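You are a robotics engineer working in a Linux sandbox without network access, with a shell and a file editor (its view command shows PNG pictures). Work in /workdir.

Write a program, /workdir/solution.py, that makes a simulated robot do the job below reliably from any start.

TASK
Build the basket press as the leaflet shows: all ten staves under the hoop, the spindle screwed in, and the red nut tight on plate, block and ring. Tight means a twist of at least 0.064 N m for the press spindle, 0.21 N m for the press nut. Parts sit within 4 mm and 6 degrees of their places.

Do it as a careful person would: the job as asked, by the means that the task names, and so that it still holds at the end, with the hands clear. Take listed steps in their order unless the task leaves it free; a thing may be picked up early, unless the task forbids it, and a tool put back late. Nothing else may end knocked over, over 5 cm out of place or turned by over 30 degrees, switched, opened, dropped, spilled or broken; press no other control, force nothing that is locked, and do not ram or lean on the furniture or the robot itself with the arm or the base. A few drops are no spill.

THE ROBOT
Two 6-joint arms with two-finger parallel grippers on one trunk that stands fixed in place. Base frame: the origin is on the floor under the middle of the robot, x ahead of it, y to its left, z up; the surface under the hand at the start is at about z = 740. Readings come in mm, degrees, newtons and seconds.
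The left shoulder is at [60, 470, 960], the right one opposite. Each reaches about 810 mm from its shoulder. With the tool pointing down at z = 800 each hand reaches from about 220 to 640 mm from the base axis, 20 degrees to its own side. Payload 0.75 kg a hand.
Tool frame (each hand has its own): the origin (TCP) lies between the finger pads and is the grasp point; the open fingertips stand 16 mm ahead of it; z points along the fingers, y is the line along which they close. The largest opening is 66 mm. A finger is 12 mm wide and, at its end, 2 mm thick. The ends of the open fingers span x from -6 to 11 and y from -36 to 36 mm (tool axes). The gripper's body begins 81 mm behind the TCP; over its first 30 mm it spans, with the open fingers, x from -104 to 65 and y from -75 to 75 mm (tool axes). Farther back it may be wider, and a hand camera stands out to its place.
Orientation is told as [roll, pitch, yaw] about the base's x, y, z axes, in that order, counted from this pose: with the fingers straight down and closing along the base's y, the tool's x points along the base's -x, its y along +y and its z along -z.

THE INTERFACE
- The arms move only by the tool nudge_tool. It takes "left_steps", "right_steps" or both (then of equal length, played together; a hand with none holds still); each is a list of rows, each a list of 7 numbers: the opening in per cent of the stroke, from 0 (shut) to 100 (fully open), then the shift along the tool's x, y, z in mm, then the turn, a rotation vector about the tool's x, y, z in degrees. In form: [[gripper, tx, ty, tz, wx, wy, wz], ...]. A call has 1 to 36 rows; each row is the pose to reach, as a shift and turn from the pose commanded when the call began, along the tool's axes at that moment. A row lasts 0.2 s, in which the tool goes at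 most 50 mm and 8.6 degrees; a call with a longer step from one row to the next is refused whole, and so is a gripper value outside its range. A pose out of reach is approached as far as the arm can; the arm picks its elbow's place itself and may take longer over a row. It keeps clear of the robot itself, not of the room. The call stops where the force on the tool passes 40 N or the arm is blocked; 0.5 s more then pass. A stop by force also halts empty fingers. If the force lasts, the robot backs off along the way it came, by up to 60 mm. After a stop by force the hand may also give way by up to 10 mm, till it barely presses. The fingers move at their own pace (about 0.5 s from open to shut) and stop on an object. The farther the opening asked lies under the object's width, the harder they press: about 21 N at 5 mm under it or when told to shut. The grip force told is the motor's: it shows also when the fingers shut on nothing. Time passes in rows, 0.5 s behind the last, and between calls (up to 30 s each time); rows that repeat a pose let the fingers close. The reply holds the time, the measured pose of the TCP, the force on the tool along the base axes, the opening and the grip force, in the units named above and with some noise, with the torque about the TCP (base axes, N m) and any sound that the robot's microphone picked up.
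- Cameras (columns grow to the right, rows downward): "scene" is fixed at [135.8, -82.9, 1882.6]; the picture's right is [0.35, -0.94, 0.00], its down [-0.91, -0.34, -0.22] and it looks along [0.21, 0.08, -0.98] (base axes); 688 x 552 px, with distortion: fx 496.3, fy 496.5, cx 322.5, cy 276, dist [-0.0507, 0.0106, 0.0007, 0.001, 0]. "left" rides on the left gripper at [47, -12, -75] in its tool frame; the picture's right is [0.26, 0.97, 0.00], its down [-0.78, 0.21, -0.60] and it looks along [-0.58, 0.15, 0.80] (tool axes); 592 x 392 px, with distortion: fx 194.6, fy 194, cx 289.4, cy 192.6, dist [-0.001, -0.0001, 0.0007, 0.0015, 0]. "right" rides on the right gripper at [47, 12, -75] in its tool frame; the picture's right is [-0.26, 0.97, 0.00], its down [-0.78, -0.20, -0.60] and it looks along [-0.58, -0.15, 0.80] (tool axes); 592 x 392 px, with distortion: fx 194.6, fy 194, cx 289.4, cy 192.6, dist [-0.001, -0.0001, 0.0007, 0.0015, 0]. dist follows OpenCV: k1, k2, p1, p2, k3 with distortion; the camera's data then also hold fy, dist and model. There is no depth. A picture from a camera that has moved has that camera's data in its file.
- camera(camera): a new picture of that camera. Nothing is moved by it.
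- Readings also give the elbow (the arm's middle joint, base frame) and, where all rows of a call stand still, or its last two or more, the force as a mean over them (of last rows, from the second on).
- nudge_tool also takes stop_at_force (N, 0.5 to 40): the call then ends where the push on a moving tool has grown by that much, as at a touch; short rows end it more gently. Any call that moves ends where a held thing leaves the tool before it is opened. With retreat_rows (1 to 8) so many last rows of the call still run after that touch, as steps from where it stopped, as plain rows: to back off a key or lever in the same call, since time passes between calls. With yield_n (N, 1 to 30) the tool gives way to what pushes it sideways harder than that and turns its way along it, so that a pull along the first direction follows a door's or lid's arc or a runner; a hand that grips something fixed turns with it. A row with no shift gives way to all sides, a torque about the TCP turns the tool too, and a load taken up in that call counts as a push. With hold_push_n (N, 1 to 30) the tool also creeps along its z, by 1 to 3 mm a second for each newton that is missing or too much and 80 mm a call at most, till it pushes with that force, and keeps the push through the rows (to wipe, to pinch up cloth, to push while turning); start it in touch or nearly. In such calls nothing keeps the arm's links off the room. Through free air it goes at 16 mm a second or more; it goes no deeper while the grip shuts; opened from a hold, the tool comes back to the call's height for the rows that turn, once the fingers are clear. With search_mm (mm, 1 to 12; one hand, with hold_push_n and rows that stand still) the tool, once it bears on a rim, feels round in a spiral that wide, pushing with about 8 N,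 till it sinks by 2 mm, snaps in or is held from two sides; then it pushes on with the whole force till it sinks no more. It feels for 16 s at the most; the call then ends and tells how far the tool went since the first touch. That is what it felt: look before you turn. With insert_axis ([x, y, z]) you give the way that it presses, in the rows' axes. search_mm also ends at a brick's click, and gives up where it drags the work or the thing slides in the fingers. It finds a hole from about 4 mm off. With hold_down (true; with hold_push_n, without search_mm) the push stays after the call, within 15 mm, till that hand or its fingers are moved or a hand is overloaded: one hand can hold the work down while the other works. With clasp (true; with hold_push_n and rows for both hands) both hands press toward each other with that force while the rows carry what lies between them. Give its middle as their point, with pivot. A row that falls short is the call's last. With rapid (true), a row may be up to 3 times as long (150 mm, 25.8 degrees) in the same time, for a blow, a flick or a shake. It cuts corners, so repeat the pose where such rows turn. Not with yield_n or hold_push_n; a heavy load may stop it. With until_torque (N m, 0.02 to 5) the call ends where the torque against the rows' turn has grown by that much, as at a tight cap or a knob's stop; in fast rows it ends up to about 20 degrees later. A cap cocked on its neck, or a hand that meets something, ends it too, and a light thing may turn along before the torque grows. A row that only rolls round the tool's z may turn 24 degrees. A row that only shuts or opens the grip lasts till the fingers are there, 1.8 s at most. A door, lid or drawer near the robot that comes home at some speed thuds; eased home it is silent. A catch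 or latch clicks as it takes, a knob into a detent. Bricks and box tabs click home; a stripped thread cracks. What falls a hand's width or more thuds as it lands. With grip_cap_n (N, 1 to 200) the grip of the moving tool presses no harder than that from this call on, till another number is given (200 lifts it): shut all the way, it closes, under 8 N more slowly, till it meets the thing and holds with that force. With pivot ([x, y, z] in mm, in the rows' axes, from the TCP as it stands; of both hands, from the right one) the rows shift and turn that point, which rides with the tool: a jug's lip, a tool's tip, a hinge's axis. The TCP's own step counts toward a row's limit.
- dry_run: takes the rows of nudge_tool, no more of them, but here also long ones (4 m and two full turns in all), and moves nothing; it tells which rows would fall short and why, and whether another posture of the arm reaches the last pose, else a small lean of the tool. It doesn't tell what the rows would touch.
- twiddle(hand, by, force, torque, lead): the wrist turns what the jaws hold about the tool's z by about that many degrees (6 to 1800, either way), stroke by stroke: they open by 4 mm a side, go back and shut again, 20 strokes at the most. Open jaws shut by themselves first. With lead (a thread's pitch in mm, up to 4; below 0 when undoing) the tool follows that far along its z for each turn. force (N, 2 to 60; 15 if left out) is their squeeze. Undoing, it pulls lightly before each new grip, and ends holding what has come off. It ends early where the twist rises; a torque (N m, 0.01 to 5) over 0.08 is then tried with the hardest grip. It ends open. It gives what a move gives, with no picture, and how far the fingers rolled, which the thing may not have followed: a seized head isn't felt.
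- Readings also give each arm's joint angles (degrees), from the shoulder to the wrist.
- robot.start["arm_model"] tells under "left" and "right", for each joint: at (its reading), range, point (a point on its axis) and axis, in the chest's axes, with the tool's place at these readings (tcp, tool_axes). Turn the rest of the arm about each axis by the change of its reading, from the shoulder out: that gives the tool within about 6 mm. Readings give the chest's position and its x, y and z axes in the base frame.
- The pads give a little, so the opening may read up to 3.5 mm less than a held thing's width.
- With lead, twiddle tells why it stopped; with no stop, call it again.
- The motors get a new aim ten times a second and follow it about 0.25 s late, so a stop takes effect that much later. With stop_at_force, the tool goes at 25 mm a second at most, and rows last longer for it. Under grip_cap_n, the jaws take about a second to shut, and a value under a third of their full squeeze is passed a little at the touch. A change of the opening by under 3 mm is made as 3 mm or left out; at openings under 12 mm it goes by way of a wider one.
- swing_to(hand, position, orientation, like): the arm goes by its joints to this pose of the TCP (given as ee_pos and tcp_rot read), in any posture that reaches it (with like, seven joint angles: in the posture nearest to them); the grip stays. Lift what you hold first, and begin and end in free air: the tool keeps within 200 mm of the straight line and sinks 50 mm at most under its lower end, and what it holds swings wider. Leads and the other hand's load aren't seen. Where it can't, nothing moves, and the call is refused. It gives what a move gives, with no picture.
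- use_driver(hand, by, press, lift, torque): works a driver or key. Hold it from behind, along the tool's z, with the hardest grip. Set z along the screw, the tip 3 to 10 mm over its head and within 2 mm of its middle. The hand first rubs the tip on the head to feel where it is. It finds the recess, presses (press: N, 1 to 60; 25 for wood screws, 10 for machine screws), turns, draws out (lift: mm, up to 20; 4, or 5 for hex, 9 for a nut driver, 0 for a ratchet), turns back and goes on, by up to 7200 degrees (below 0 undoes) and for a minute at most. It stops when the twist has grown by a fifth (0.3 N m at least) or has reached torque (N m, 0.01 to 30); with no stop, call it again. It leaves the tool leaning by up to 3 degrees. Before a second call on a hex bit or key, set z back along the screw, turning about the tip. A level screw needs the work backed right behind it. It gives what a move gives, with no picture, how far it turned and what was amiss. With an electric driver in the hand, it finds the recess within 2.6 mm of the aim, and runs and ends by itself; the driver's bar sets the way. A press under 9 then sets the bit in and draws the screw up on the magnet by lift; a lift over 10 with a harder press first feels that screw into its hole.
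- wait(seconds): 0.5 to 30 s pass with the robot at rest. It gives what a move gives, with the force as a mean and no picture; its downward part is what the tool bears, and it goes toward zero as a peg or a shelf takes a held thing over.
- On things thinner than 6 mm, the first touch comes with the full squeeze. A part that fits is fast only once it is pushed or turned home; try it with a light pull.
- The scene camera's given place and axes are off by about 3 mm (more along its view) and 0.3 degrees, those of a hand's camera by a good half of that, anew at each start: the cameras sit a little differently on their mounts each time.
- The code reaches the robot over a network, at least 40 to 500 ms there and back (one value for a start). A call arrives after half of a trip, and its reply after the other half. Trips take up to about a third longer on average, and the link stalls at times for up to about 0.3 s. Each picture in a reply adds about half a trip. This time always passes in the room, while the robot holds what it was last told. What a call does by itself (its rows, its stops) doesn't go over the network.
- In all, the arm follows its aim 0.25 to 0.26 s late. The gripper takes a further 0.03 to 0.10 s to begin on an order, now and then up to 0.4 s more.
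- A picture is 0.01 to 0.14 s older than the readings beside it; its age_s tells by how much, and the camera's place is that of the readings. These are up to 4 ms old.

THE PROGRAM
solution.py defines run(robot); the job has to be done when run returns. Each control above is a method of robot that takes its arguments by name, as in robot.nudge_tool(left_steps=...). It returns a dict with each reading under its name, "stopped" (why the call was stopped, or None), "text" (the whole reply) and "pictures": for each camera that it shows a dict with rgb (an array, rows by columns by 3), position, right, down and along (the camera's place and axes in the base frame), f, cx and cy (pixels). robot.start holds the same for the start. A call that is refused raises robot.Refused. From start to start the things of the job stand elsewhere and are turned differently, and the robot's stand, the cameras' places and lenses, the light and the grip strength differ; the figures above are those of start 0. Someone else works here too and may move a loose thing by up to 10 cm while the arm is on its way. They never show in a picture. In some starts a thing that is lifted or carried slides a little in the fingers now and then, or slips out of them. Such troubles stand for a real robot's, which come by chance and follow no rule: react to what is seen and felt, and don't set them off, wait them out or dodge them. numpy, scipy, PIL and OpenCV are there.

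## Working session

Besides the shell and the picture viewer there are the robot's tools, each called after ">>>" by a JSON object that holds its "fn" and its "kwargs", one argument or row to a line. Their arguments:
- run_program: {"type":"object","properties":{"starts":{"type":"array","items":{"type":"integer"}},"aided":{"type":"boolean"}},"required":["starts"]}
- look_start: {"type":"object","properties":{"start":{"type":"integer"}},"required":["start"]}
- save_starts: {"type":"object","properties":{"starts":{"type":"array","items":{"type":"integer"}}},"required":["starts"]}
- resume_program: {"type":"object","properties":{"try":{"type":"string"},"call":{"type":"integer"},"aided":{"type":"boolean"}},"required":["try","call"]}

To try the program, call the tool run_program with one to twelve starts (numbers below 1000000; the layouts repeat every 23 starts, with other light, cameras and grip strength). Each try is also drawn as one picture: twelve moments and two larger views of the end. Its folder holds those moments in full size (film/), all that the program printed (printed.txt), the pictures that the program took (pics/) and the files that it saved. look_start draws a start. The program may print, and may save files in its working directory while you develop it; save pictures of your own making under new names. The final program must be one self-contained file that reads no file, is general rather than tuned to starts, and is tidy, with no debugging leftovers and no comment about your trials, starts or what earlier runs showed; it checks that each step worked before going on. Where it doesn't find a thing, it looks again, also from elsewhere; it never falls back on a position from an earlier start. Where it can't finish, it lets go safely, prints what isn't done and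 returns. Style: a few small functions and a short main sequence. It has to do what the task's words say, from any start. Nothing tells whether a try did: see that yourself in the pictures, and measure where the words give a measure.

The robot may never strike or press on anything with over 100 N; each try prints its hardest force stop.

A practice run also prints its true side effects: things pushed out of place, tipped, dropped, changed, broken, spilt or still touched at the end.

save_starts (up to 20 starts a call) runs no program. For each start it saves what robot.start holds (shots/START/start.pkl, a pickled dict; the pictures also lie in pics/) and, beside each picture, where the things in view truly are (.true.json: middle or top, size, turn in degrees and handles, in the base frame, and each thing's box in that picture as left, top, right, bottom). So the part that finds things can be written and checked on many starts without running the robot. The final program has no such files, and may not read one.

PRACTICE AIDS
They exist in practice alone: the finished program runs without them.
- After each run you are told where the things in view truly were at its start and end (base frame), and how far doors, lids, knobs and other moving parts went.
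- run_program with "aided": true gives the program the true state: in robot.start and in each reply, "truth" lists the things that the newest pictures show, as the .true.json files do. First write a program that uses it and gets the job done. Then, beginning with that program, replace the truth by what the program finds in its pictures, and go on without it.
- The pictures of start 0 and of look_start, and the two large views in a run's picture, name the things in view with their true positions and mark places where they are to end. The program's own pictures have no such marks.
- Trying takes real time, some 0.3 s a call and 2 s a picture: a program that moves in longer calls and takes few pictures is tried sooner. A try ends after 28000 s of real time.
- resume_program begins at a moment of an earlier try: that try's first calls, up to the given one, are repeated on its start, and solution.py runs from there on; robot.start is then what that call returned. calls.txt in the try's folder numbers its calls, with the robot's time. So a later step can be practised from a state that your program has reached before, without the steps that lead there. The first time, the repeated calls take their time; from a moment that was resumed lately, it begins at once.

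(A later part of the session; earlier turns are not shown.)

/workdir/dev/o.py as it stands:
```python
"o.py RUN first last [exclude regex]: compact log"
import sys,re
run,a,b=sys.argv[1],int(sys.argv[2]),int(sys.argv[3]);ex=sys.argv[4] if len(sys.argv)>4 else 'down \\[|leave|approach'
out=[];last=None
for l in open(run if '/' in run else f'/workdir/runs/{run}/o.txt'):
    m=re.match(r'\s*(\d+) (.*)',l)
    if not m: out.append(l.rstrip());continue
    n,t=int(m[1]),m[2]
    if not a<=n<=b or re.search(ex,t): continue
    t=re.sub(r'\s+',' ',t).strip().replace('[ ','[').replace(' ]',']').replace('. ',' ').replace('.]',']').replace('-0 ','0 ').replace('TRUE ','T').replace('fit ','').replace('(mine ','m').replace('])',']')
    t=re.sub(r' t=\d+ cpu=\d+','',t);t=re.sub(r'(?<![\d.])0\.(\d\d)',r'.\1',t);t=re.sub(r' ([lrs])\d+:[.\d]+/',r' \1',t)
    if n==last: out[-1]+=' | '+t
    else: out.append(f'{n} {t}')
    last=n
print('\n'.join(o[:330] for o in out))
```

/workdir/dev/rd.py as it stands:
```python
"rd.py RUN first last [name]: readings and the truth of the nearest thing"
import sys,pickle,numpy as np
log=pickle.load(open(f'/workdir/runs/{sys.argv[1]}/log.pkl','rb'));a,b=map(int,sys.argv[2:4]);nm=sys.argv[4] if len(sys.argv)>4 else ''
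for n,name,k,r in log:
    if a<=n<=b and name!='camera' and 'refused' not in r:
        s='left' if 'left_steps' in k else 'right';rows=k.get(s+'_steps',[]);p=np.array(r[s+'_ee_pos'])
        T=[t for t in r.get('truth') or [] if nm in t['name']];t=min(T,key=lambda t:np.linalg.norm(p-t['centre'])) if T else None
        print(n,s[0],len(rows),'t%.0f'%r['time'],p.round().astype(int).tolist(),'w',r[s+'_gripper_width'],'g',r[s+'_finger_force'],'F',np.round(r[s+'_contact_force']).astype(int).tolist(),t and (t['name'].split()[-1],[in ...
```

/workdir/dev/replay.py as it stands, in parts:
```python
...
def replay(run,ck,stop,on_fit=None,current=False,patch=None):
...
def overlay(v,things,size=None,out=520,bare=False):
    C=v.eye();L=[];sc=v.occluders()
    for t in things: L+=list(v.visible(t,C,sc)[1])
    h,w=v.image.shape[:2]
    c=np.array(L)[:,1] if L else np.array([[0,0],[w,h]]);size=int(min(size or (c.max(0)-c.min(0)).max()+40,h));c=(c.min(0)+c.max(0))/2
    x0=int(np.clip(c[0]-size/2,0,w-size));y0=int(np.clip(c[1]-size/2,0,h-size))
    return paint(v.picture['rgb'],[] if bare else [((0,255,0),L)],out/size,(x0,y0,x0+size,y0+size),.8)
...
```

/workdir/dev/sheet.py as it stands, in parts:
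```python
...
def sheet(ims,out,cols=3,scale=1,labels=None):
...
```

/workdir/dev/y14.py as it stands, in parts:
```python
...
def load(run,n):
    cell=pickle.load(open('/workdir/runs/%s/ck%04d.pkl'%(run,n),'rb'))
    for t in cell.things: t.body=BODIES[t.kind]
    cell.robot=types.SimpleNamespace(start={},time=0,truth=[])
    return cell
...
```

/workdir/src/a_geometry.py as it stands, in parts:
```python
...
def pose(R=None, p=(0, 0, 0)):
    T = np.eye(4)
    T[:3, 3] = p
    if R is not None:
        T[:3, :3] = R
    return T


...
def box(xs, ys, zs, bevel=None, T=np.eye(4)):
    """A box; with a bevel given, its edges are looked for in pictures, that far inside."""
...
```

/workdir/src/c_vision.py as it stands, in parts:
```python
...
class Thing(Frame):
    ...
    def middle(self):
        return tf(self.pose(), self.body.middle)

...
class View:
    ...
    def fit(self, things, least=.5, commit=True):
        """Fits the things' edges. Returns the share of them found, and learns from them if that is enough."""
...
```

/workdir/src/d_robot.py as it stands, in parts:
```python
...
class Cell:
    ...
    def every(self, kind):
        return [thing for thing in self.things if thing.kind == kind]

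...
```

```bash
cd /workdir; python3 dev/o.py 049_start104 645 9999 'down \[|leave|approach|align|rack [0-9]|base [0-9]|^ *stave 1|gripped|in hand|height|wiggled' | cut -c1-260 | head -20; cat src/f_fallen.py; ls runs/049_start104/pics | awk -F_ '$1>=262 && $1<=300' | tr '\n' ' '
```

```text
645 stave 1 .88* l63
650 stave 1 .88* l63 | stave 1 .68* r58
657 stave 1 .89* l58 | stave 1 .71* r44
661 guess stave .78* .77 | placed [0.1 0.1 -0.1 0.3 -0.3 -0.1] T[527 -70 832] yaw 161 tilt 0 m[8.5 0.1 0.4] | POCKET 5 | TROUBLE neither hand can bring the stave to its place
681 guess stave .23* .27 .76* | searched .76 None [638.9 110.5 744.8] [0 -1 0] T[630 112 745] yaw 7 tilt 90 m[8.9 -1.5 -0.2] | POCKET 9 | POCKET 8 | POCKET 7 | POCKET 6 | TROUBLE neither hand can bring the stave to its place
684 stave 1 .73* l61 | POCKET 9 | POCKET 8 | POCKET 7 | POCKET 6 | TROUBLE neither hand can bring the stave to its place
689 stave 1 .74* l60 | POCKET 9 | POCKET 8 | POCKET 7 | POCKET 6 | TROUBLE neither hand can bring the stave to its place
694 stave 1 .73* l61 | POCKET 9 | POCKET 8 | POCKET 7 | POCKET 6 | TROUBLE neither hand can bring the stave to its place
699 stave 1 .76* l61 | POCKET 9 | POCKET 8 | POCKET 7 | POCKET 6 | TROUBLE neither hand can bring the stave to its place
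701 END
# ---------------------------------------------------------------- finding a long part that has fallen

SCATTER = 230.                    # how far from the hand a part may come to rest


def edge_field(image):
    """The edges of an image as doubled directions: complex numbers of a size up to 1."""
    image = np.log(image.clip(0) + 12)
    slope = cv2.Sobel(image, -1, 1, 0) - 1j * cv2.Sobel(image, -1, 0, 1)
    return ((slope ** 2).sum(2) / ((abs(slope) ** 2).sum(2) + .25)).astype(np.complex64)


class Clue:
    """The sharp edges in a picture that neither the known things nor the leaflet's drawings account for."""

    def __init__(self, view, things, leaflet):
        self.view, self.eye, screens = view, view.eye(), view.occluders()
        if view.fit(things, commit=False):
            self.eye = view.last.eye
        field, known = edge_field(view.image + 40), np.zeros((*view.image.shape[:2], 2), np.float32)
        field = gaussian_filter(field, .6) - gaussian_filter(field, 2.5)
        for a, middle, b in np.vstack([view.visible(thing, self.eye, screens)[1] for thing in things]):
            way = -2 * heading((b - a)[::-1])
            cv2.line(known, *np.rint([2 * a - middle, 2 * b - middle]).astype(int), (cos(way), sin(way)), 2)
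        alike = (field * (known @ [1, 1j])).real.clip(0) / (abs(field) + 1e-6)
        field *= (1 - alike ** 2) / (gaussian_filter(abs(field), 5) + .06)
        rays = view.rays(np.argwhere(np.ones(field.shape))[:, ::-1].astype(float))
        back = inv(leaflet.pose()) @ self.eye
        field[leaflet.body.solids[0].hides(back[:3, 3], tf(back, 2000 * rays), 4).reshape(field.shape)] = 0
        self.field = np.pad(field[1:-1, 1:-1], 1)

    def support(self, points, directions):
        """How well it shows edges that pass these points in these directions; a mean over each row."""
        uv = self.view.project(points, self.eye)
        way = np.angle((self.view.project(points + directions, self.eye) - uv) @ [1j, 1])
        column, row = np.moveaxis(np.rint(uv).clip(0, np.array(self.field.shape[::-1]) - 1).astype(int), -1, 0)
        return (self.field[row, column] * np.exp(-2j * way)).real.clip(-1, 1).mean(-1)

    def lines(self, length, near):
        """For each straight edge in the picture, the places in space (pairs of ends) where it may lie."""
        heights = TABLE + np.array([h for h in product(np.arange(2, 175, 3.5), repeat=2) if min(h) < 80])
        for segment in cv2.createLineSegmentDetector(quant=1).detect(self.view.image[..., 1].astype(np.uint8))[0]:
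            rays = self.view.rays(segment.reshape(2, 2)) @ self.eye[:3, :3].T
            ends = self.eye[:3, 3] + rays * ((heights - self.eye[2, 3]) / np.minimum(rays[:, 2], -.01))[..., None]
            span, away = norm(ends[:, 1] - ends[:, 0], axis=1), norm((ends.mean(1) - near)[:, :2], axis=1)
            ends = ends[(span > .3 * length) & (span < 1.1 * length) & (away < SCATTER)]
            if len(ends) and norm(segment[0, :2] - segment[0, 2:]) > 12 and line_support([self], ends[:1]) > .2:
                yield ends


def line_support(clues, ends):
    points = np.linspace(ends[:, 0], ends[:, 1], 11, axis=1)[:, 1:-1]
    return sum(clue.support(points, .01 * np.diff(ends, axis=1)) for clue in clues)


def rested(T, body):
    """The pose of a body's middle, set square and down on the table where it nearly is so."""
    up = T[2, :3] * (abs(T[2, :3]) > (.2, .2, .07))
    T = T @ twist(np.r_[0, 0, 0, np.cross(unit(up), T[2, :3])])
    floating = tf(T, body.cloud - body.middle)[:, 2].min() - TABLE
    return shifted(T, -floating * (floating < 4) * UP)


def likeliest(clues, size, turns, middles, count):
    """Of these poses of a bar of that size, the few whose edges show best and that can be at rest, with their merit."""
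    sides = list(product((-.5, .5), (-.5, .5), np.linspace(-.44, .44, 7)))
    ends = list(product((-.25, .25), (-.5, .5), (-.48, .48)))
    axes, directions = turns.as_matrix().swapaxes(1, 2), np.array([UP] * len(sides) + [(1, 0, 0)] * len(ends))
    points = (np.array(sides + ends) * size) @ axes + middles[:, None]
    up, floating = axes[..., 2], points[..., 2].min(1) - TABLE
    unrest = .4 * abs(up[:, 0] * up[:, 1]) + .4 * np.minimum(abs(up[:, 2]), .1)
    unrest += .01 * np.minimum(abs(floating), 4 - floating.clip(None, 0))
    merit = np.mean([clue.support(points, directions @ axes) for clue in clues], axis=0) - unrest
    order = np.argsort(-merit)[:count]
    return merit[order], turns[order], middles[order]


def rough_places(clues, size, near):
    """For each of the best straight edges in the pictures, the likeliest pose of a bar that has it for an edge."""
    corners, lines = np.tile(np.multiply([(-.5, -.5, 0)] * 2 + [(-.5, .5, 0)] * 2, size), (24, 1)), []
    for ends in (ends for clue in clues for ends in clue.lines(size[2], near)):
        merit = line_support(clues, ends) * norm(ends[:, 1] - ends[:, 0], axis=1) ** .5
        lines += [(merit[i], ends[i]) for i in np.argsort(-merit)[:2]]
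    for _, (a, b) in sorted(lines, key=lambda line: -line[0])[:200]:
        way = unit(b - a)
        rolls = Rotation.from_euler('zyz', [(r, np.arccos(way[2]), heading(way)) for r in evenly(24) for _ in range(4)])
        middles = np.tile([a + way * size[2] / 2, b - way * size[2] / 2], (48, 1))
        yield likeliest(clues, size, rolls, middles + rolls.apply(corners), 1)


def toppled(cell, thing, views):
    """Poses of its middle in which a long part that is lost may lie, lean or stand, the likeliest first."""
    others, size = [t for t in cell.landmarks() if t is not thing], thing.body.high - thing.body.low
    clues, rng, tried = [Clue(view, others, cell.the('leaflet')) for view in views], np.random.default_rng(0), []
    solids = [(t.body, t.pose()) for t in others] + cell.fences
    for merit, turns, middles in sorted(rough_places(clues, size, thing.lost_at), key=lambda place: -place[0][0]):
        T = pose(turns[0].as_matrix(), middles[0]) @ pose(p=-thing.body.middle)
        if len(tried) < 40 and all(body.distance(tf(inv(at) @ T, thing.body.cloud), 1) > -6 for body, at in solids):
            for spread in (2, 1.5, 1, .7, .5):
                i = rng.integers(len(turns), size=150)
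                shift, turn = np.hsplit(spread * rng.normal(size=(150, 6)) * (1, 1, 3, .02, .02, .12), 2)
                turns, middles = turns[i] * Rotation.from_rotvec(turn), middles[i] + turns[i].apply(shift)
                merit, turns, middles = likeliest(clues, size, turns, middles, 5)
            tried.append((merit[0], pose(turns[0].as_matrix(), middles[0])))
    tried.sort(key=lambda trial: -trial[0])
    for i, (merit, T) in enumerate(tried):
        if all(norm(T[:3, 3] - better[:3, 3]) > 6 for _, better in tried[:i]):
            thing.merit = merit  #dbg
            yield rested(T, thing.body)


def tell_ends(views, spindle):
    """Of the two ways round that the spindle may lie, takes that in which the stub at its foot shows best."""
    eyes = [(view, view.last.eye) for view in views if view.fit([spindle], commit=False)]

    def sharpness(rest):
        spindle.rest, total = rest, 0
        for view, eye in eyes:
            middles, uv = view.visible(spindle, eye, view.occluders())
            stub = uv[tf(inv(spindle.pose()), middles)[:, 2] < 9.5]
            if len(stub):
                step = view.contrast(stub, normals(stub), 1)[1][:, 1:-1].max(1)
                total += np.mean(step / (step + 4))
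        return total

    spindle.rest = max([spindle.rest, spindle.rest @ pose(rot(0, pi), 2 * spindle.body.middle)], key=sharpness)
273_left.json 273_left.png 274_right.json 274_right.png 278_left.json 278_left.png 279_right.json 279_right.png 285_left.json 285_left.png 287_left.json 287_left.png 296_left.json 296_left.png 
```

```bash
cd /workdir; cat dev/sheet.py; ls runs/049_start104/pics | grep png | awk -F_ '$1>=250 && $1<=360' | tr '\n' ' '; grep -n "def look_around" -A22 src/f_survey.py; sed -n '/^def refit/,$p' src/c_vision.py; cat dev/replay.py | head -40
```

```text
import sys,glob,numpy as np,cv2
from PIL import Image
def sheet(ims,out,cols=3,scale=1,labels=None):
    ims=[np.ascontiguousarray(i) for i in ims]
    if scale!=1: ims=[cv2.resize(i,None,fx=scale,fy=scale,interpolation=cv2.INTER_CUBIC if scale>1 else cv2.INTER_AREA) for i in ims]
    H=max(i.shape[0] for i in ims);W=max(i.shape[1] for i in ims);rows=-(-len(ims)//cols)
    S=np.zeros((rows*H,cols*W,3),np.uint8)
    for k,i in enumerate(ims):
        i=i.copy()
        if labels: cv2.putText(i,str(labels[k]),(4,16),0,.55,(0,255,0),2)
        S[k//cols*H:k//cols*H+i.shape[0],k%cols*W:k%cols*W+i.shape[1]]=i
    Image.fromarray(S).save(out)
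if __name__=='__main__':
    fs=sys.argv[3:]
    sheet([np.array(Image.open(f).convert('RGB')) for f in fs],'view/a.png',int(sys.argv[1]),float(sys.argv[2]),[f.split('/')[-1][:-4] for f in fs])
252_left.png 254_left.png 259_left.png 260_right.png 273_left.png 274_right.png 278_left.png 279_right.png 285_left.png 287_left.png 296_left.png 302_scene.png 305_right.png 308_right.png 310_right.png 314_left.png 316_left.png 318_left.png 321_scene.png 324_right.png 327_right.png 329_right.png 333_left.png 335_left.png 337_left.png 342_left.png 344_left.png 358_left.png 360_scene.png 108:def look_around(cell, target):
109-    """Pictures of a place from directions that lie far apart, never twice the same."""
110-    for arm in cell.arms:
111-        park(cell, arm)
112-    views, target = [cell.view()], target + cell.rng.normal(size=3) * 10
113-    for arm, count in zip(sorted(cell.arms, key=lambda arm: -norm(target - SHOULDER[arm.side])), (4, 7)):
114-        def novelty(q):
115-            ray = unit(tf(arm.link.pose(q), arm.mount[:3, 3]) - target)
116-            apart = min(norm(ray - unit(view.eye()[:3, 3] - target)) for view in views)
117-            return apart + ray[2] / 2 + cell.rng.random() / 10
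118-
119-        postures = list(viewpoints(Space(cell, arm), target, (260, 340)))
120-        while postures and len(views) < count:
121-            postures.sort(key=novelty)
122-            with suppress(Trouble):
123-                travel(cell, arm, postures.pop())
124-                views.append(cell.view(arm))
125-                refit(views[-1:], cell.landmarks(), [arm.link])
126-        park(cell, arm)
127-    return views
128-
129-
130-def survey(cell, things):
def refit(views, things, loose):
    """As fit_all, but takes the loose frames to have moved where that explains clearly more edges."""
    belief, best = things[0].belief, (-1,)
    x, P = belief.x, belief.P
    tried = []  #dbg
    for scale in (0, 2, 5) if loose else (0,):
        belief.x, belief.P = x, P
        for frame in loose:
            frame.loosen(scale)
        share = fit_all(views, things)
        tried.append('%.2f' % share)  #dbg
        if share > best[0] + .08:
            best = share, belief.x, belief.P
            tried[-1] += '*'  #dbg
        if best[0] > (.55 if scale else .72):
            break
    share, belief.x, belief.P = best
    say('    fit', things[0].kind, len(things), *tried, *[v.last and '%s%d:%.2f/%d' % (v.tag[0][0], v.tag[1], v.last.share, len(v.last.found)) for v in views])  #dbg
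    return share


def guess(views, thing, places, enough=.72):
    """Tries the thing at each place (the arguments of put) and leaves it at the first of those that fit best.

    Returns the share of its edges found there.
    """
    belief, best = thing.belief, (-1, (NOWHERE, ON_TABLE), thing.belief.x, thing.belief.P)
    x, P = best[2:]
    tried = []  #dbg
    for place in places:
        belief.x, belief.P = x, P
        thing.put(*place)
        share = fit_all(views, [thing])
        tried.append('%.2f' % share + '*' * int(share > best[0] + .05))  #dbg
        if share > best[0] + .05:
            best = share, place, belief.x, belief.P
        if share > enough:
            break
    thing.put(*best[1])
    belief.x, belief.P = best[2:]
    say('    guess', thing.kind, *tried)  #dbg
    return best[0]
"""Replays a logged try offline. replay(run, ck, stop) -> module namespace, cell; hooks: on_fit(ns,cell,views,things,share)"""
import sys,os,glob,pickle,re,numpy as np,cv2
from PIL import Image
sys.path.insert(0,'/workdir/dev')
from sheet import sheet
class Stop(BaseException): pass
class Refused(Exception): pass
def load_log(run):
    log=pickle.load(open(f'/workdir/runs/{run}/log.pkl','rb'))
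    pngs=[f for f in sorted(glob.glob(f'/workdir/runs/{run}/pics/*.png'),key=lambda f:int(os.path.basename(f).split('_')[0])) if not os.path.basename(f).startswith('000')]
    cams=[e for e in log if e[1]=='camera']
    files=dict(zip([e[0] for e in cams][::-1],pngs[::-1]))
    return log,files
class Replay:
    Refused=Refused
    def __init__(s,run,ck,stop):
        s.log,s.files=load_log(run);s.stop=stop
        s.start=pickle.load(open(f'/workdir/runs/{run}/start.pkl','rb'))
        s.i=next(i for i,e in enumerate(s.log) if e[0]>ck or 'refused' in e[3] and e[0]==ck)
    def __getattr__(s,name):
        if name=='adopt': raise AttributeError
        def call(**k):
            if s.i>=len(s.log): raise Stop
            n,nm,kw,r=s.log[s.i]
            if n>s.stop: raise Stop
            if nm!=name: print('DIVERGED at',n,nm,name);raise Stop
            s.i+=1
            if 'refused' in r: raise Refused(r['refused'])
            r=dict(r)
            if name=='camera': r['pictures']={c:{**p,'rgb':np.array(Image.open(s.files[n]).convert('RGB'))} for c,p in r['pictures'].items()}
            return r
        return call
def replay(run,ck,stop,on_fit=None,current=False,patch=None):
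    os.makedirs('/tmp/replay',exist_ok=True);os.chdir('/tmp/replay')
    if current:
        import build;src=build.source()
    else: src=open(f'/workdir/runs/{run}/solution.py').read()
    src=re.sub(r'\nRESUME = .*','\nRESUME = %r'%((run,ck),) if ck else '\nRESUME = None',src)
    if not os.path.exists(f'/workdir/runs/{run}/ck%04d.pkl'%ck): print('no checkpoint')
    ns={'__name__':'prog'};exec(compile(src,'solution.py','exec'),ns);box=[]
```

```bash
cd /workdir; P=runs/049_start104/pics; python3 dev/sheet.py 2 1.2 $P/305_right.png $P/314_left.png $P/316_left.png $P/318_left.png; sed -n 40,80p dev/replay.py; sed -n '/^class View/,/^def refit/p' src/c_vision.py
```

```text
    ns={'__name__':'prog'};exec(compile(src,'solution.py','exec'),ns);box=[]
    res=ns['resumed']
    def resumed(c,u):
        c,u=res(c,u);box.append(c);return c,u
    ns['resumed']=resumed;ns['mark']=lambda *a:''
    if on_fit:
        refit=ns['refit']
        def hooked(views,things,*a,**k):
            share=refit(views,things,*a,**k);on_fit(ns,box[0],views,things,share);return share
        ns['refit']=hooked
    if patch: patch(ns)
    ns['Log'].save=lambda s:None
    try: ns['run'](Replay(run,ck,stop))
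    except Stop: pass
    os.chdir('/workdir')
    return ns,box[0]
def paint(rgb,polys,scale=3,box=None,gamma=.7,dots=None):
    im=((rgb/255.)**gamma*255).astype(np.uint8);x0,y0,x1,y1=box or (0,0,im.shape[1],im.shape[0])
    im=cv2.resize(im[y0:y1,x0:x1],None,fx=scale,fy=scale,interpolation=cv2.INTER_CUBIC)
    f=lambda uv:(((np.clip(uv,-3000,3000)-[x0,y0]+.5)*scale-.5)*16).astype(np.int32)
    for c,ls in polys:
        for uv in ls: cv2.polylines(im,[f(uv)],False,c,1,cv2.LINE_AA,4)
    return im
def overlay(v,things,size=None,out=520,bare=False):
    C=v.eye();L=[];sc=v.occluders()
    for t in things: L+=list(v.visible(t,C,sc)[1])
    h,w=v.image.shape[:2]
    c=np.array(L)[:,1] if L else np.array([[0,0],[w,h]]);size=int(min(size or (c.max(0)-c.min(0)).max()+40,h));c=(c.min(0)+c.max(0))/2
    x0=int(np.clip(c[0]-size/2,0,w-size));y0=int(np.clip(c[1]-size/2,0,h-size))
    return paint(v.picture['rgb'],[] if bare else [((0,255,0),L)],out/size,(x0,y0,x0+size,y0+size),.8)
if __name__=='__main__':
    "replay.py RUN kind|all calls... : overlays after the fits"
    run,kind,calls=sys.argv[1],sys.argv[2],[int(a) for a in sys.argv[3:]]
    ck=int(os.environ.get("CK",-1));ck=ck if ck>=0 else max(int(f[-8:-4]) for f in glob.glob(f'/workdir/runs/{run}/ck*.pkl') if int(f[-8:-4])<min(calls))
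    ims={}
    def on_fit(ns,cell,views,things,share):
        for v in views:
            if v.tag[1] in calls and kind in ('all',things[0].kind):
                ims[v.tag[1]]=overlay(v,cell.things if kind=='all' else things,size=int(os.environ.get('SIZE',0)),out=int(os.environ.get('OUT',520)))
    replay(run,ck,max(calls)+1,on_fit)
    sheet(list(ims.values()),'/workdir/view/a.png',min(3,len(ims)),labels=list(ims))
class View:
    """One picture, with the frame of its camera, the things about, and each arm's joints and opening."""

    def __init__(self, picture, camera, things, stances):
        self.picture, self.camera, self.things, self.stances = picture, camera, things, stances
        self.last, self.tag = None, picture.get('tag', ('s', 0))  #dbg
        self.image = cv2.GaussianBlur(picture['rgb'].astype(np.float32), (0, 0), .6)

    def eye(self):
        link = self.camera.parent
        return link.pose(self.stances[link][0]) @ self.camera.local() if link else self.camera.pose()

    def occluders(self):
        found = [(thing.body, thing.pose(), thing) for thing in self.things]
        for link, (q, opening) in self.stances.items():
            bodies = arm_bodies(link.side, q, opening, link.pose(q))
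            found += [(body, T, link) for body, T in bodies[:1 if link is self.camera.parent else None]]
        return found

    def project(self, points, C):
        p, local = self.picture, tf(inv(C), points)
        x, y = (np.where(local[..., 2] > 1, local[..., i] / np.maximum(local[..., 2], 1), 9) for i in (0, 1))
        k1, k2, p1, p2, _ = p['dist']
        r = np.minimum(x * x + y * y, 4)
        radial = 1 + k1 * r + k2 * r * r
        return np.stack([p['f'] * (x * radial + 2 * p1 * x * y + p2 * (r + 2 * x * x)) + p['cx'],
                         p['fy'] * (y * radial + p1 * (r + 2 * y * y) + 2 * p2 * x * y) + p['cy']], -1)

    def rays(self, uv):
        """The directions, in the camera's frame, in which these pixels look."""
        p = self.picture
        lens = np.array([[p['f'], 0, p['cx']], [0, p['fy'], p['cy']], [0, 0, 1]])
        return np.c_[cv2.undistortPoints(uv[:, None], lens, np.array(p['dist']))[:, 0], np.ones(len(uv))]

    def inside(self, uv, margin=3):
        return ((uv > margin) & (uv < np.array(self.image.shape[1::-1]) - 1 - margin)).all(-1)

    def sample(self, uv):
        maps = uv.reshape(len(uv), -1, 2).astype(np.float32)
        colours = cv2.remap(self.image, maps, None, cv2.INTER_CUBIC, borderMode=cv2.BORDER_REPLICATE)
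        return colours.reshape(*uv.shape[:-1], -1)

    def pieces(self, body, T, C, length=7):
        """Short pieces of the edges that the body doesn't hide itself: three points each, in its frame."""
        eye, out = tf(inv(T), C[:3, 3]), [np.zeros((0, 3, 3))]
        for line in (line for solid in body.solids for line in solid.edges(eye)):
            line = np.linspace(*line, 13) if len(line) == 2 else line
            uv = self.project(tf(T, line), C)
            shown = self.inside(uv, -60)
            run = np.cumsum([0, *norm(np.diff(uv, axis=0), axis=1) * (shown[1:] & shown[:-1])])
            if run[-1] > 2:
                n = int(np.clip(run[-1] / length + .5, 1, 60))
                at = (np.arange(n)[:, None] + .5) / n * run[-1] + np.array([-.28, 0, .28]) * min(run[-1] / n, 10)
                out.append(np.stack([np.interp(at, run, line[:, i]) for i in range(3)], -1))
        out = np.vstack(out)
        return out[~np.any([s.hides(eye, out[:, 1], -.6) for s in body.solids], axis=0)]

    def in_sight(self, points, C, screens):
        eye, seen = C[:3, 3], self.inside(self.project(points, C))
        for body, T, owner in screens:
            ray, to = points - eye, tf(T, body.middle) - eye
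            along = (ray @ to / (ray * ray).sum(1)).clip(0, 1)
            near = seen & (norm(along[:, None] * ray - to, axis=1) < body.radius + 2)
            if near.any():
                pad = .8 if isinstance(owner, Linkage) else -.3
                hidden = [s.hides(tf(inv(T), eye), tf(inv(T), points[near]), pad) for s in body.solids]
                seen[near] = ~np.any(hidden, axis=0)
        return seen

    def visible(self, thing, C, screens):
        """The middles and the pixels of the thing's pieces that nothing hides."""
        T = thing.pose()
        points = tf(T, self.pieces(thing.body, T, C))
        uv = self.project(points, C)
        length = norm(uv[:, 2] - uv[:, 0], axis=1)
        keep = self.in_sight(points[:, 1], C, [s for s in screens if s[2] is not thing]) & (length < 10)
        return points[keep, 1], uv[keep]

    def edgelets(self, things):
        """Pixels, normals, sensitivity to every error, scale (px per mm) and owner of the visible pieces."""
        C, moved, screens, out = self.camera.pose(), self.camera.motion(), self.occluders(), []
        for k, thing in enumerate(things):
            middle, uv = self.visible(thing, C, screens)
            normal = normals(uv)
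            pull = ((self.project(middle[:, None] + .01 * np.eye(3), C) - uv[:, 1:2]) * normal[:, None]).sum(2) / .01
            H = np.c_[pull, np.cross(middle, pull)] @ (thing.motion() - moved)
            out.append((uv, normal, H, norm(pull, axis=1), np.full(len(uv), k)))
        return [np.concatenate(column) for column in zip(*out)]

    def contrast(self, uv, normal, reach):
        """Offsets across each piece, and the colour step there as a multiple of the least that counts."""
        s = np.arange(-reach - .5, reach + .6, .5)
        colour = self.sample(uv[:, :, None] + s[:, None] * normal[:, None, None]).mean(1)
        return s[1:-1], norm(colour[:, 2:] - colour[:, :-2], axis=2) / (3 + .025 * colour[:, 1:-1].mean(2))

    def search(self, uv, normal, A, rng):
        """The errors, in units of sigma, under which the most pieces fall on edges."""
        power, V = np.linalg.eigh(A.T @ A / len(A))
        wide = power > max([.06, *power[-9:-8]])
        if not wide.any():
            return np.zeros(A.shape[1])
        B, V = A @ V[:, wide], V[:, wide].T
        reach = int(np.clip(3.5 * np.percentile(norm(B, axis=1), 90), 3, 40))
        step = self.contrast(uv, normal, reach)[1]
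        step = step / (step + 2.5)
        step = (step - cv2.blur(step, (17, 1))).astype(np.float32)
        rows, pixel = np.arange(len(A)), 1 / np.sqrt(power[wide])
        swarm = np.r_[np.zeros((1, len(V))), rng.normal(size=(2500, len(V))) * 1.3]
        for blur, kept in ((1.2, 60), (1, 30), (.7, 15), (.4, 8), (.2, 1)):
            at = np.rint(2 * (swarm @ B.T + reach)).astype(int).clip(0, 4 * reach)
            score = cv2.GaussianBlur(step, (11, 1), 2 * blur)[rows, at].sum(1) - .2 * (swarm ** 2).sum(1)
            best = swarm[np.argsort(-score)[:kept]]
            jitter = np.minimum(pixel * 1.2 * blur, .5)
            swarm = np.r_[best, best[rng.integers(kept, size=700)] + rng.normal(size=(700, len(V))) * jitter]
        return best[0] @ V

    def peaks(self, uv, normal):
        """For each piece the offset and strength of the nearest edge."""
        s, step = self.contrast(uv, normal, 3)
        before, here, after = step[:, :-2], step[:, 1:-1], step[:, 2:]
        merit = np.where((here >= before) & (here > after), np.sqrt(here) * np.exp(-s[1:-1] ** 2 / 3), 0)
        rows, i = np.arange(len(uv)), merit.argmax(1)
        a, b, c = before[rows, i], here[rows, i], after[rows, i]
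        return s[i + 1] + (.25 * (c - a) / np.maximum(2 * b - a - c, 1e-6)).clip(-.3, .3), b * (merit[rows, i] > 0)

    def fit(self, things, least=.5, commit=True):
        """Fits the things' edges. Returns the share of them found, and learns from them if that is enough."""
        link = self.camera.parent
        if link is None:
            return self.adjust(things, least, commit)
        now = link.q
        link.note(self.stances[link][0])
        share = self.adjust(things, least, commit)
        link.note(now)
        return share

    def adjust(self, things, least, commit):
        belief = self.camera.belief
        self.last = None  #dbg
        start, rng = belief.x, np.random.default_rng(0)
        uv, normal, H, scale, owner = self.edgelets(things)
        if len(uv) < 6:
            return None
        used = np.flatnonzero(abs(H).max(0) > 1e-6)
        values, vectors = np.linalg.eigh(belief.P[np.ix_(used, used)] * np.outer(*[abs(H[:, used]).max(0)] * 2))
        vectors, values = vectors[:, values > 1e-6], values[values > 1e-6]
        root = belief.P[:, used] @ (abs(H[:, used]).max(0)[:, None] * vectors / np.sqrt(values))
        z = self.search(uv, normal, H @ root, rng)
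        for _ in range(3):
            belief.x = start + root @ z
            uv, normal, H, scale, owner = self.edgelets(things)
            if len(uv) < 6:
                belief.x = start
                return None
            offset, strength = self.peaks(uv, normal)
            A, left, spread = H @ root, offset, np.hypot(.3, .2 * scale)
            wanted, trust = offset + A @ z, strength ** 2 / (strength ** 2 + 3) / (1.5 * spread) ** 2
            for _ in range(4):
                weight = trust / (1 + (left / (1.5 * spread)) ** 2) ** 2
                information = np.eye(len(z)) + A.T @ (weight[:, None] * A)
                z = np.linalg.solve(information, A.T @ (weight * wanted))
                left = wanted - A @ z
        found = (strength > 1) & (abs(left) < 2 * spread)
        self.last = Fit(found.mean(), found.sum(), norm(z), uv[:, 1], normal, offset, found, owner, self.camera.pose())
        belief.x = start
        if found.mean() >= least and commit:
            belief.x = start + root @ z
            belief.P = belief.P - root @ (np.eye(len(z)) - np.linalg.inv(information)) @ root.T
        return found.mean()


def fit_all(views, things, least=.5):
    """Fits the things in several pictures, the clearest first. Returns the share of their edges found."""
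    if len(views) > 2:
        trials = [(view.last.count * share ** 3, view) for view in views if (share := view.fit(things, commit=False))]
        views = [view for _, view in sorted(trials, key=lambda trial: -trial[0])]
    found = [view.last.found for view in views if view.fit(things, least) is not None]
    return sum(map(sum, found)) / (sum(map(len, found)) + 5)


def refit(views, things, loose):
```

View /workdir/view/a.png

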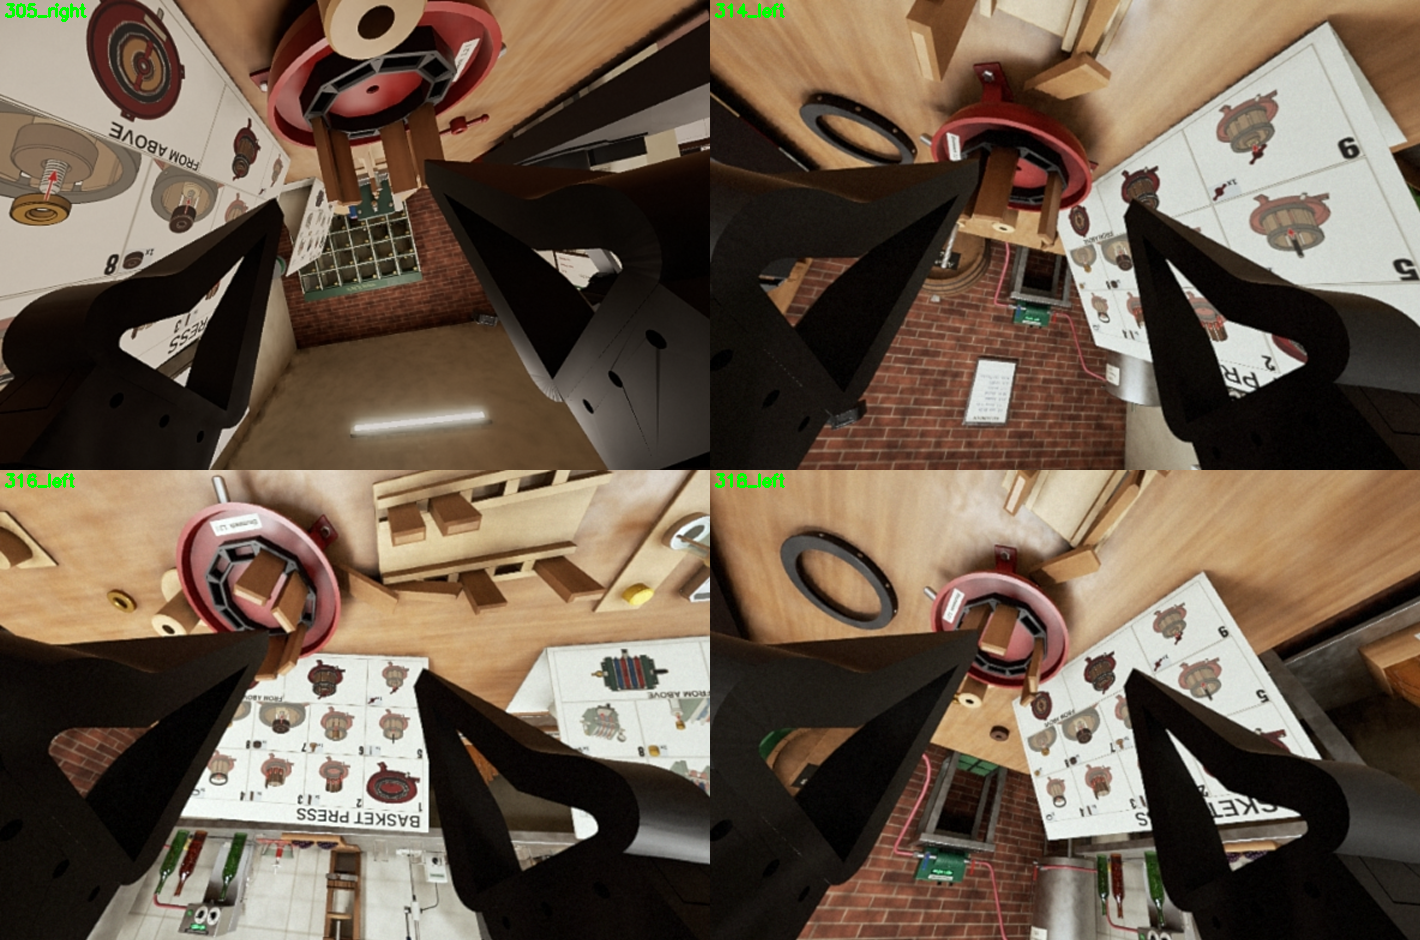

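```bash
cd /workdir/dev; cat > y23.py <<'EOF'
from replay import *
import sys
run,ck,stop=sys.argv[1],int(sys.argv[2]),int(sys.argv[3]);box={}
def patch(ns):
    g=ns['guess']
    def guess(views,thing,places,*a):
        places=list(places);s=g(views,thing,places,*a)
        if len(views)>4:
            print('share',round(s,2),[v.last and (round(v.last.share,2),len(v.last.found)) for v in views if v.fit([thing],commit=False) is not None]);print(thing.pose().round(2))
            for p in places: print((p[0]@ns['pose'](p=thing.body.middle))[:3,3].round(),p[0][:3,0].round(2),p[0][:3,2].round(2))
            box['ims']=[overlay(v,[thing],out=330) for v in views[:8]]
        return s
    ns['guess']=guess
replay(run,ck,stop,patch=patch);sheet(box['ims'],'/workdir/view/a.png',4)
EOF
export OMP_NUM_THREADS=1 OPENBLAS_NUM_THREADS=1; python3 y23.py 049_start104 244 282
```

```text
Trouble with the first five staves: the stave slipped from the fingers.
share 0.5 [(np.float64(0.62), 13), (np.float64(0.67), 6), (np.float64(0.47), 32), (np.float64(0.56), 9), (np.float64(0.54), 26), (np.float64(0.44), 25), (np.float64(0.55), 22)]
[[ -0.9   0.2  -0.3 584.9]
 [  0.3   0.5  -0.8 153.9]
 [  0.   -0.9  -0.5 792.8]
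 [  0.    0.    0.    1. ]]
[17. 54. 92.] [-0.9  0.3  0. ] [0. 0. 1.]
[17. 54. 92.] [-0.9  0.3  0. ] [0. 0. 1.]
[569. 113. 768.] [-0.9  0.3  0. ] [-0.3 -0.8 -0.5]
[ 536. -151.  815.] [-0.   0.2 -1. ] [ 0.  -1.  -0.2]
[723. 234. 799.] [-0.1 -0.1 -1. ] [ 0.8  0.6 -0.2]
[513.  88. 768.] [-0.1  1.  -0. ] [-0.8 -0.1  0.5]
[ 535. -103.  811.] [ 0.  -0.3  0.9] [-0.   0.9  0.3]
[683. 243. 745.] [-1.  -0.1 -0. ] [-0.1  1.  -0. ]
```

View /workdir/view/a.png

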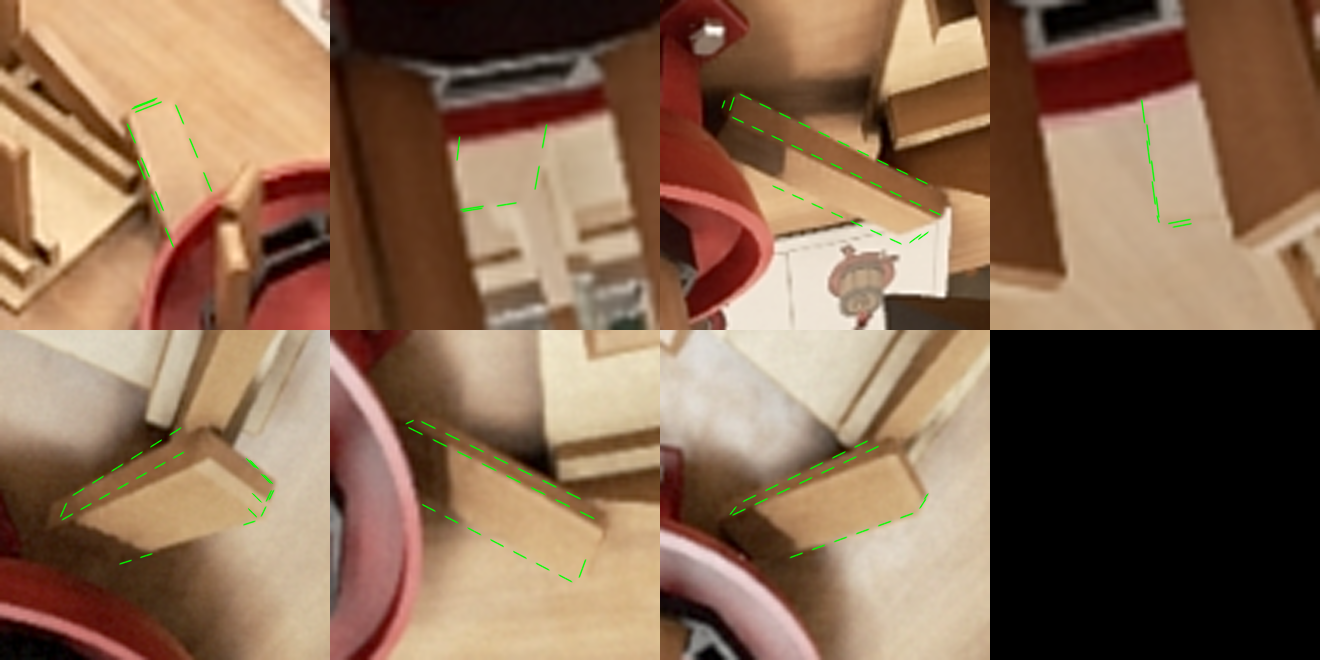

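```bash
cd /workdir/dev; cat > /tmp/q.py <<'EOF'
import sys;sys.path.insert(0,'/workdir/dev')
from y14 import *
log=pickle.load(open('/workdir/runs/049_start104/log.pkl','rb'))
for n in (244,261,298):
    cell=load('049_start104',n)
    print(n,[t.middle().round().astype(int).tolist() for t in cell.every('stave') if t not in cell.fitted])
for n,name,k,r in log:
    if n in (260,268,281) : print(n,[(t['centre'],t['tilt']) for t in r.get('truth') or [] if 'oak' in t['name']])
print([t for t in r['truth'] if 'oak' in t['name']][:1])
EOF
export OMP_NUM_THREADS=1 OPENBLAS_NUM_THREADS=1; python3 /tmp/q.py; python3 rd.py 049_start104 255 264 oak; sed -n 1,84p ../src/c_vision.py
```

```text
244 [[577, 161, 799], [575, 245, 799], [572, 329, 799], [498, 158, 800], [496, 200, 799], [495, 242, 799]]
261 [[575, 162, 799], [572, 246, 799], [570, 330, 799], [495, 159, 800], [494, 201, 799], [569, 77, 891]]
298 [[573, 163, 799], [570, 247, 799], [568, 331, 799], [493, 160, 799], [492, 202, 799], [5000, 0, 790]]
260 [([499.0, 18.0, 832.0], 1), ([603.0, -15.0, 832.0], 1), ([489.0, 260.0, 861.0], 2), ([480.0, 204.0, 800.0], 0), ([482.0, 162.0, 800.0], 0), ([555.0, 333.0, 800.0], 0), ([527.0, 39.0, 832.0], 0), ([558.0, 249.0, 800.0], 0), ([592.0, 19.0, 832.0], 0), ([561.0, 165.0, 800.0], 0)]
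268 [([499.0, 18.0, 832.0], 1), ([603.0, -15.0, 832.0], 1), ([558.0, 115.0, 769.0], 62), ([480.0, 204.0, 800.0], 0), ([482.0, 162.0, 800.0], 0), ([555.0, 333.0, 800.0], 0), ([527.0, 39.0, 832.0], 0), ([558.0, 249.0, 800.0], 0), ([592.0, 19.0, 832.0], 0), ([560.0, 182.0, 785.0], 61)]
281 [([499.0, 18.0, 832.0], 1), ([603.0, -15.0, 832.0], 1), ([558.0, 115.0, 769.0], 62), ([480.0, 204.0, 800.0], 0), ([482.0, 162.0, 800.0], 0), ([555.0, 333.0, 800.0], 0), ([527.0, 39.0, 832.0], 0), ([558.0, 249.0, 800.0], 0), ([592.0, 19.0, 832.0], 0), ([560.0, 182.0, 785.0], 61)]
[{'name': 'oak stave', 'centre': [499.0, 18.0, 832.0], 'size': [28.0, 10.0, 100.0], 'yaw': -126.0, 'tilt': 1, 'foot_top_z': [782.0, 882.0]}]
255 l 5 t559 [481, 247, 859] w 19.7 g 0.1 F [0, 0, 2] ('stave', [480, 245, 800], -88, 0) 
256 l 2 t560 [481, 247, 858] w 19.7 g 0.1 F [0, -1, 1] ('stave', [480, 245, 800], -88, 0) 
257 l 3 t562 [481, 247, 858] w 8.8 g 32.9 F [-2, 2, 4] ('stave', [480, 245, 800], -88, 0) 
258 l 11 t564 [483, 247, 888] w 8.8 g 32.8 F [4, -3, -2] ('stave', [481, 246, 830], -88, 1) 
259 l 3 t566 [491, 260, 918] w 8.8 g 33.4 F [1, -1, -1] ('stave', [488, 261, 860], -88, 2) 
261 l 22 t572 [559, 89, 942] w 0.0 g 25.9 F [1, 0, 1] ('stave', [527, 39, 832], 18, 0) stopped in row 22 (left hand): the held thing left the tool;
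262 l 3 t573 [559, 89, 942] w 9.9 g 0.0 F [1, 0, 0] ('stave', [527, 39, 832], 18, 0) 
263 l 33 t581 [270, 399, 1091] w 9.9 g 0.1 F [2, -1, 1] ('stave', [480, 204, 800], -88, 0) 
264 l 3 t582 [269, 399, 1091] w 66.0 g 0.1 F [2, 0, 1] ('stave', [480, 204, 800], -88, 0) 
# ---------------------------------------------------------------- what is known, and how well

NOWHERE = flat(5000, 0, TABLE)
SEEN = .45                        # the share of a thing's edges that proves it to be there

# How far things may be off: mm along x, y, z, and degrees about them.
ON_TABLE, IN_HAND = (2.5, 2.5, .1, .05, .05, 2), (1.2, .3, 1.2, .5, 1.5, .5)
IN_SEAT = defaultdict(lambda: (.4, .4, .1, .2, .2, .3), stave=(.3, .3, .1, .8, .3, .4), hoop=(2, 2, .1, .2, .2, .3))


def adjoint(T):
    """Turns a small motion given in the frame T into one about the base's origin."""
    R = T[:3, :3]
    return np.block([[R, np.cross(T[:3, 3], R.T).T], [np.zeros((3, 3)), R]])


class Belief:
    """Mean and covariance of all the small errors."""

    def __init__(self):
        self.x, self.P = np.zeros(0), np.zeros((0, 0))

    def add(self, size):
        self.x, self.P = np.pad(self.x, (0, size)), np.pad(self.P, (0, size))
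        return np.arange(len(self.x) - size, len(self.x))

    def fade(self, index, sigma, keep=0.):
        """Keeps only that share of what was known of these errors."""
        factor = np.ones(len(self.x))
        factor[index] = keep
        self.x, self.P = self.x * factor, self.P * np.outer(factor, factor)
        self.loosen(index, np.sqrt(1 - keep ** 2) * sigma)

    def loosen(self, index, sigma):
        self.P = self.P.copy()
        self.P[index, index] += np.square(sigma)


class Frame:
    """A pose that is known up to a small error, alone or riding on a parent."""

    def __init__(self, belief):
        self.belief, self.index = belief, belief.add(6)
        self.parent = self.pivot = self.rest = None

    def put(self, T, sigma, parent=None, pivot=None):
        """Sets the pose within the parent; sigma (mm, degrees) counts in the frame pivot."""
        self.parent, self.pivot = parent, T if pivot is None else pivot
        self.rest = inv(self.pivot) @ T
        self.belief.fade(self.index, np.r_[sigma[:3], radians(sigma[3:])])

    def local(self):
        return self.pivot @ twist(self.belief.x[self.index]) @ self.rest

    def pose(self):
        return self.parent.pose() @ self.local() if self.parent else self.local()

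    def motion(self):
        """How this frame moves with each error."""
        M = self.parent.motion() if self.parent else np.zeros((6, len(self.belief.x)))
        M[:, self.index] += adjoint(self.pose() @ inv(self.rest))
        return M


class Thing(Frame):
    """Something on the table, in a hand, or standing by its depth in a parent thing."""

    def __init__(self, belief, kind):
        super().__init__(belief)
        self.kind, self.body, self.depth = kind, BODIES[kind], 0.
        self.grip = self.lost_at = None

    def middle(self):
        return tf(self.pose(), self.body.middle)

    def upright(self):
        return abs(self.pose()[2, 2]) > .98

    def loosen(self, scale):
        """Allows for its having moved a little in the ways that its support lets it."""
        sigma = IN_HAND if isinstance(self.parent, Linkage) else IN_SEAT[self.kind] if self.parent else ON_TABLE
        self.belief.loosen(self.index, scale * np.r_[sigma[:3], radians(sigma[3:])])
```

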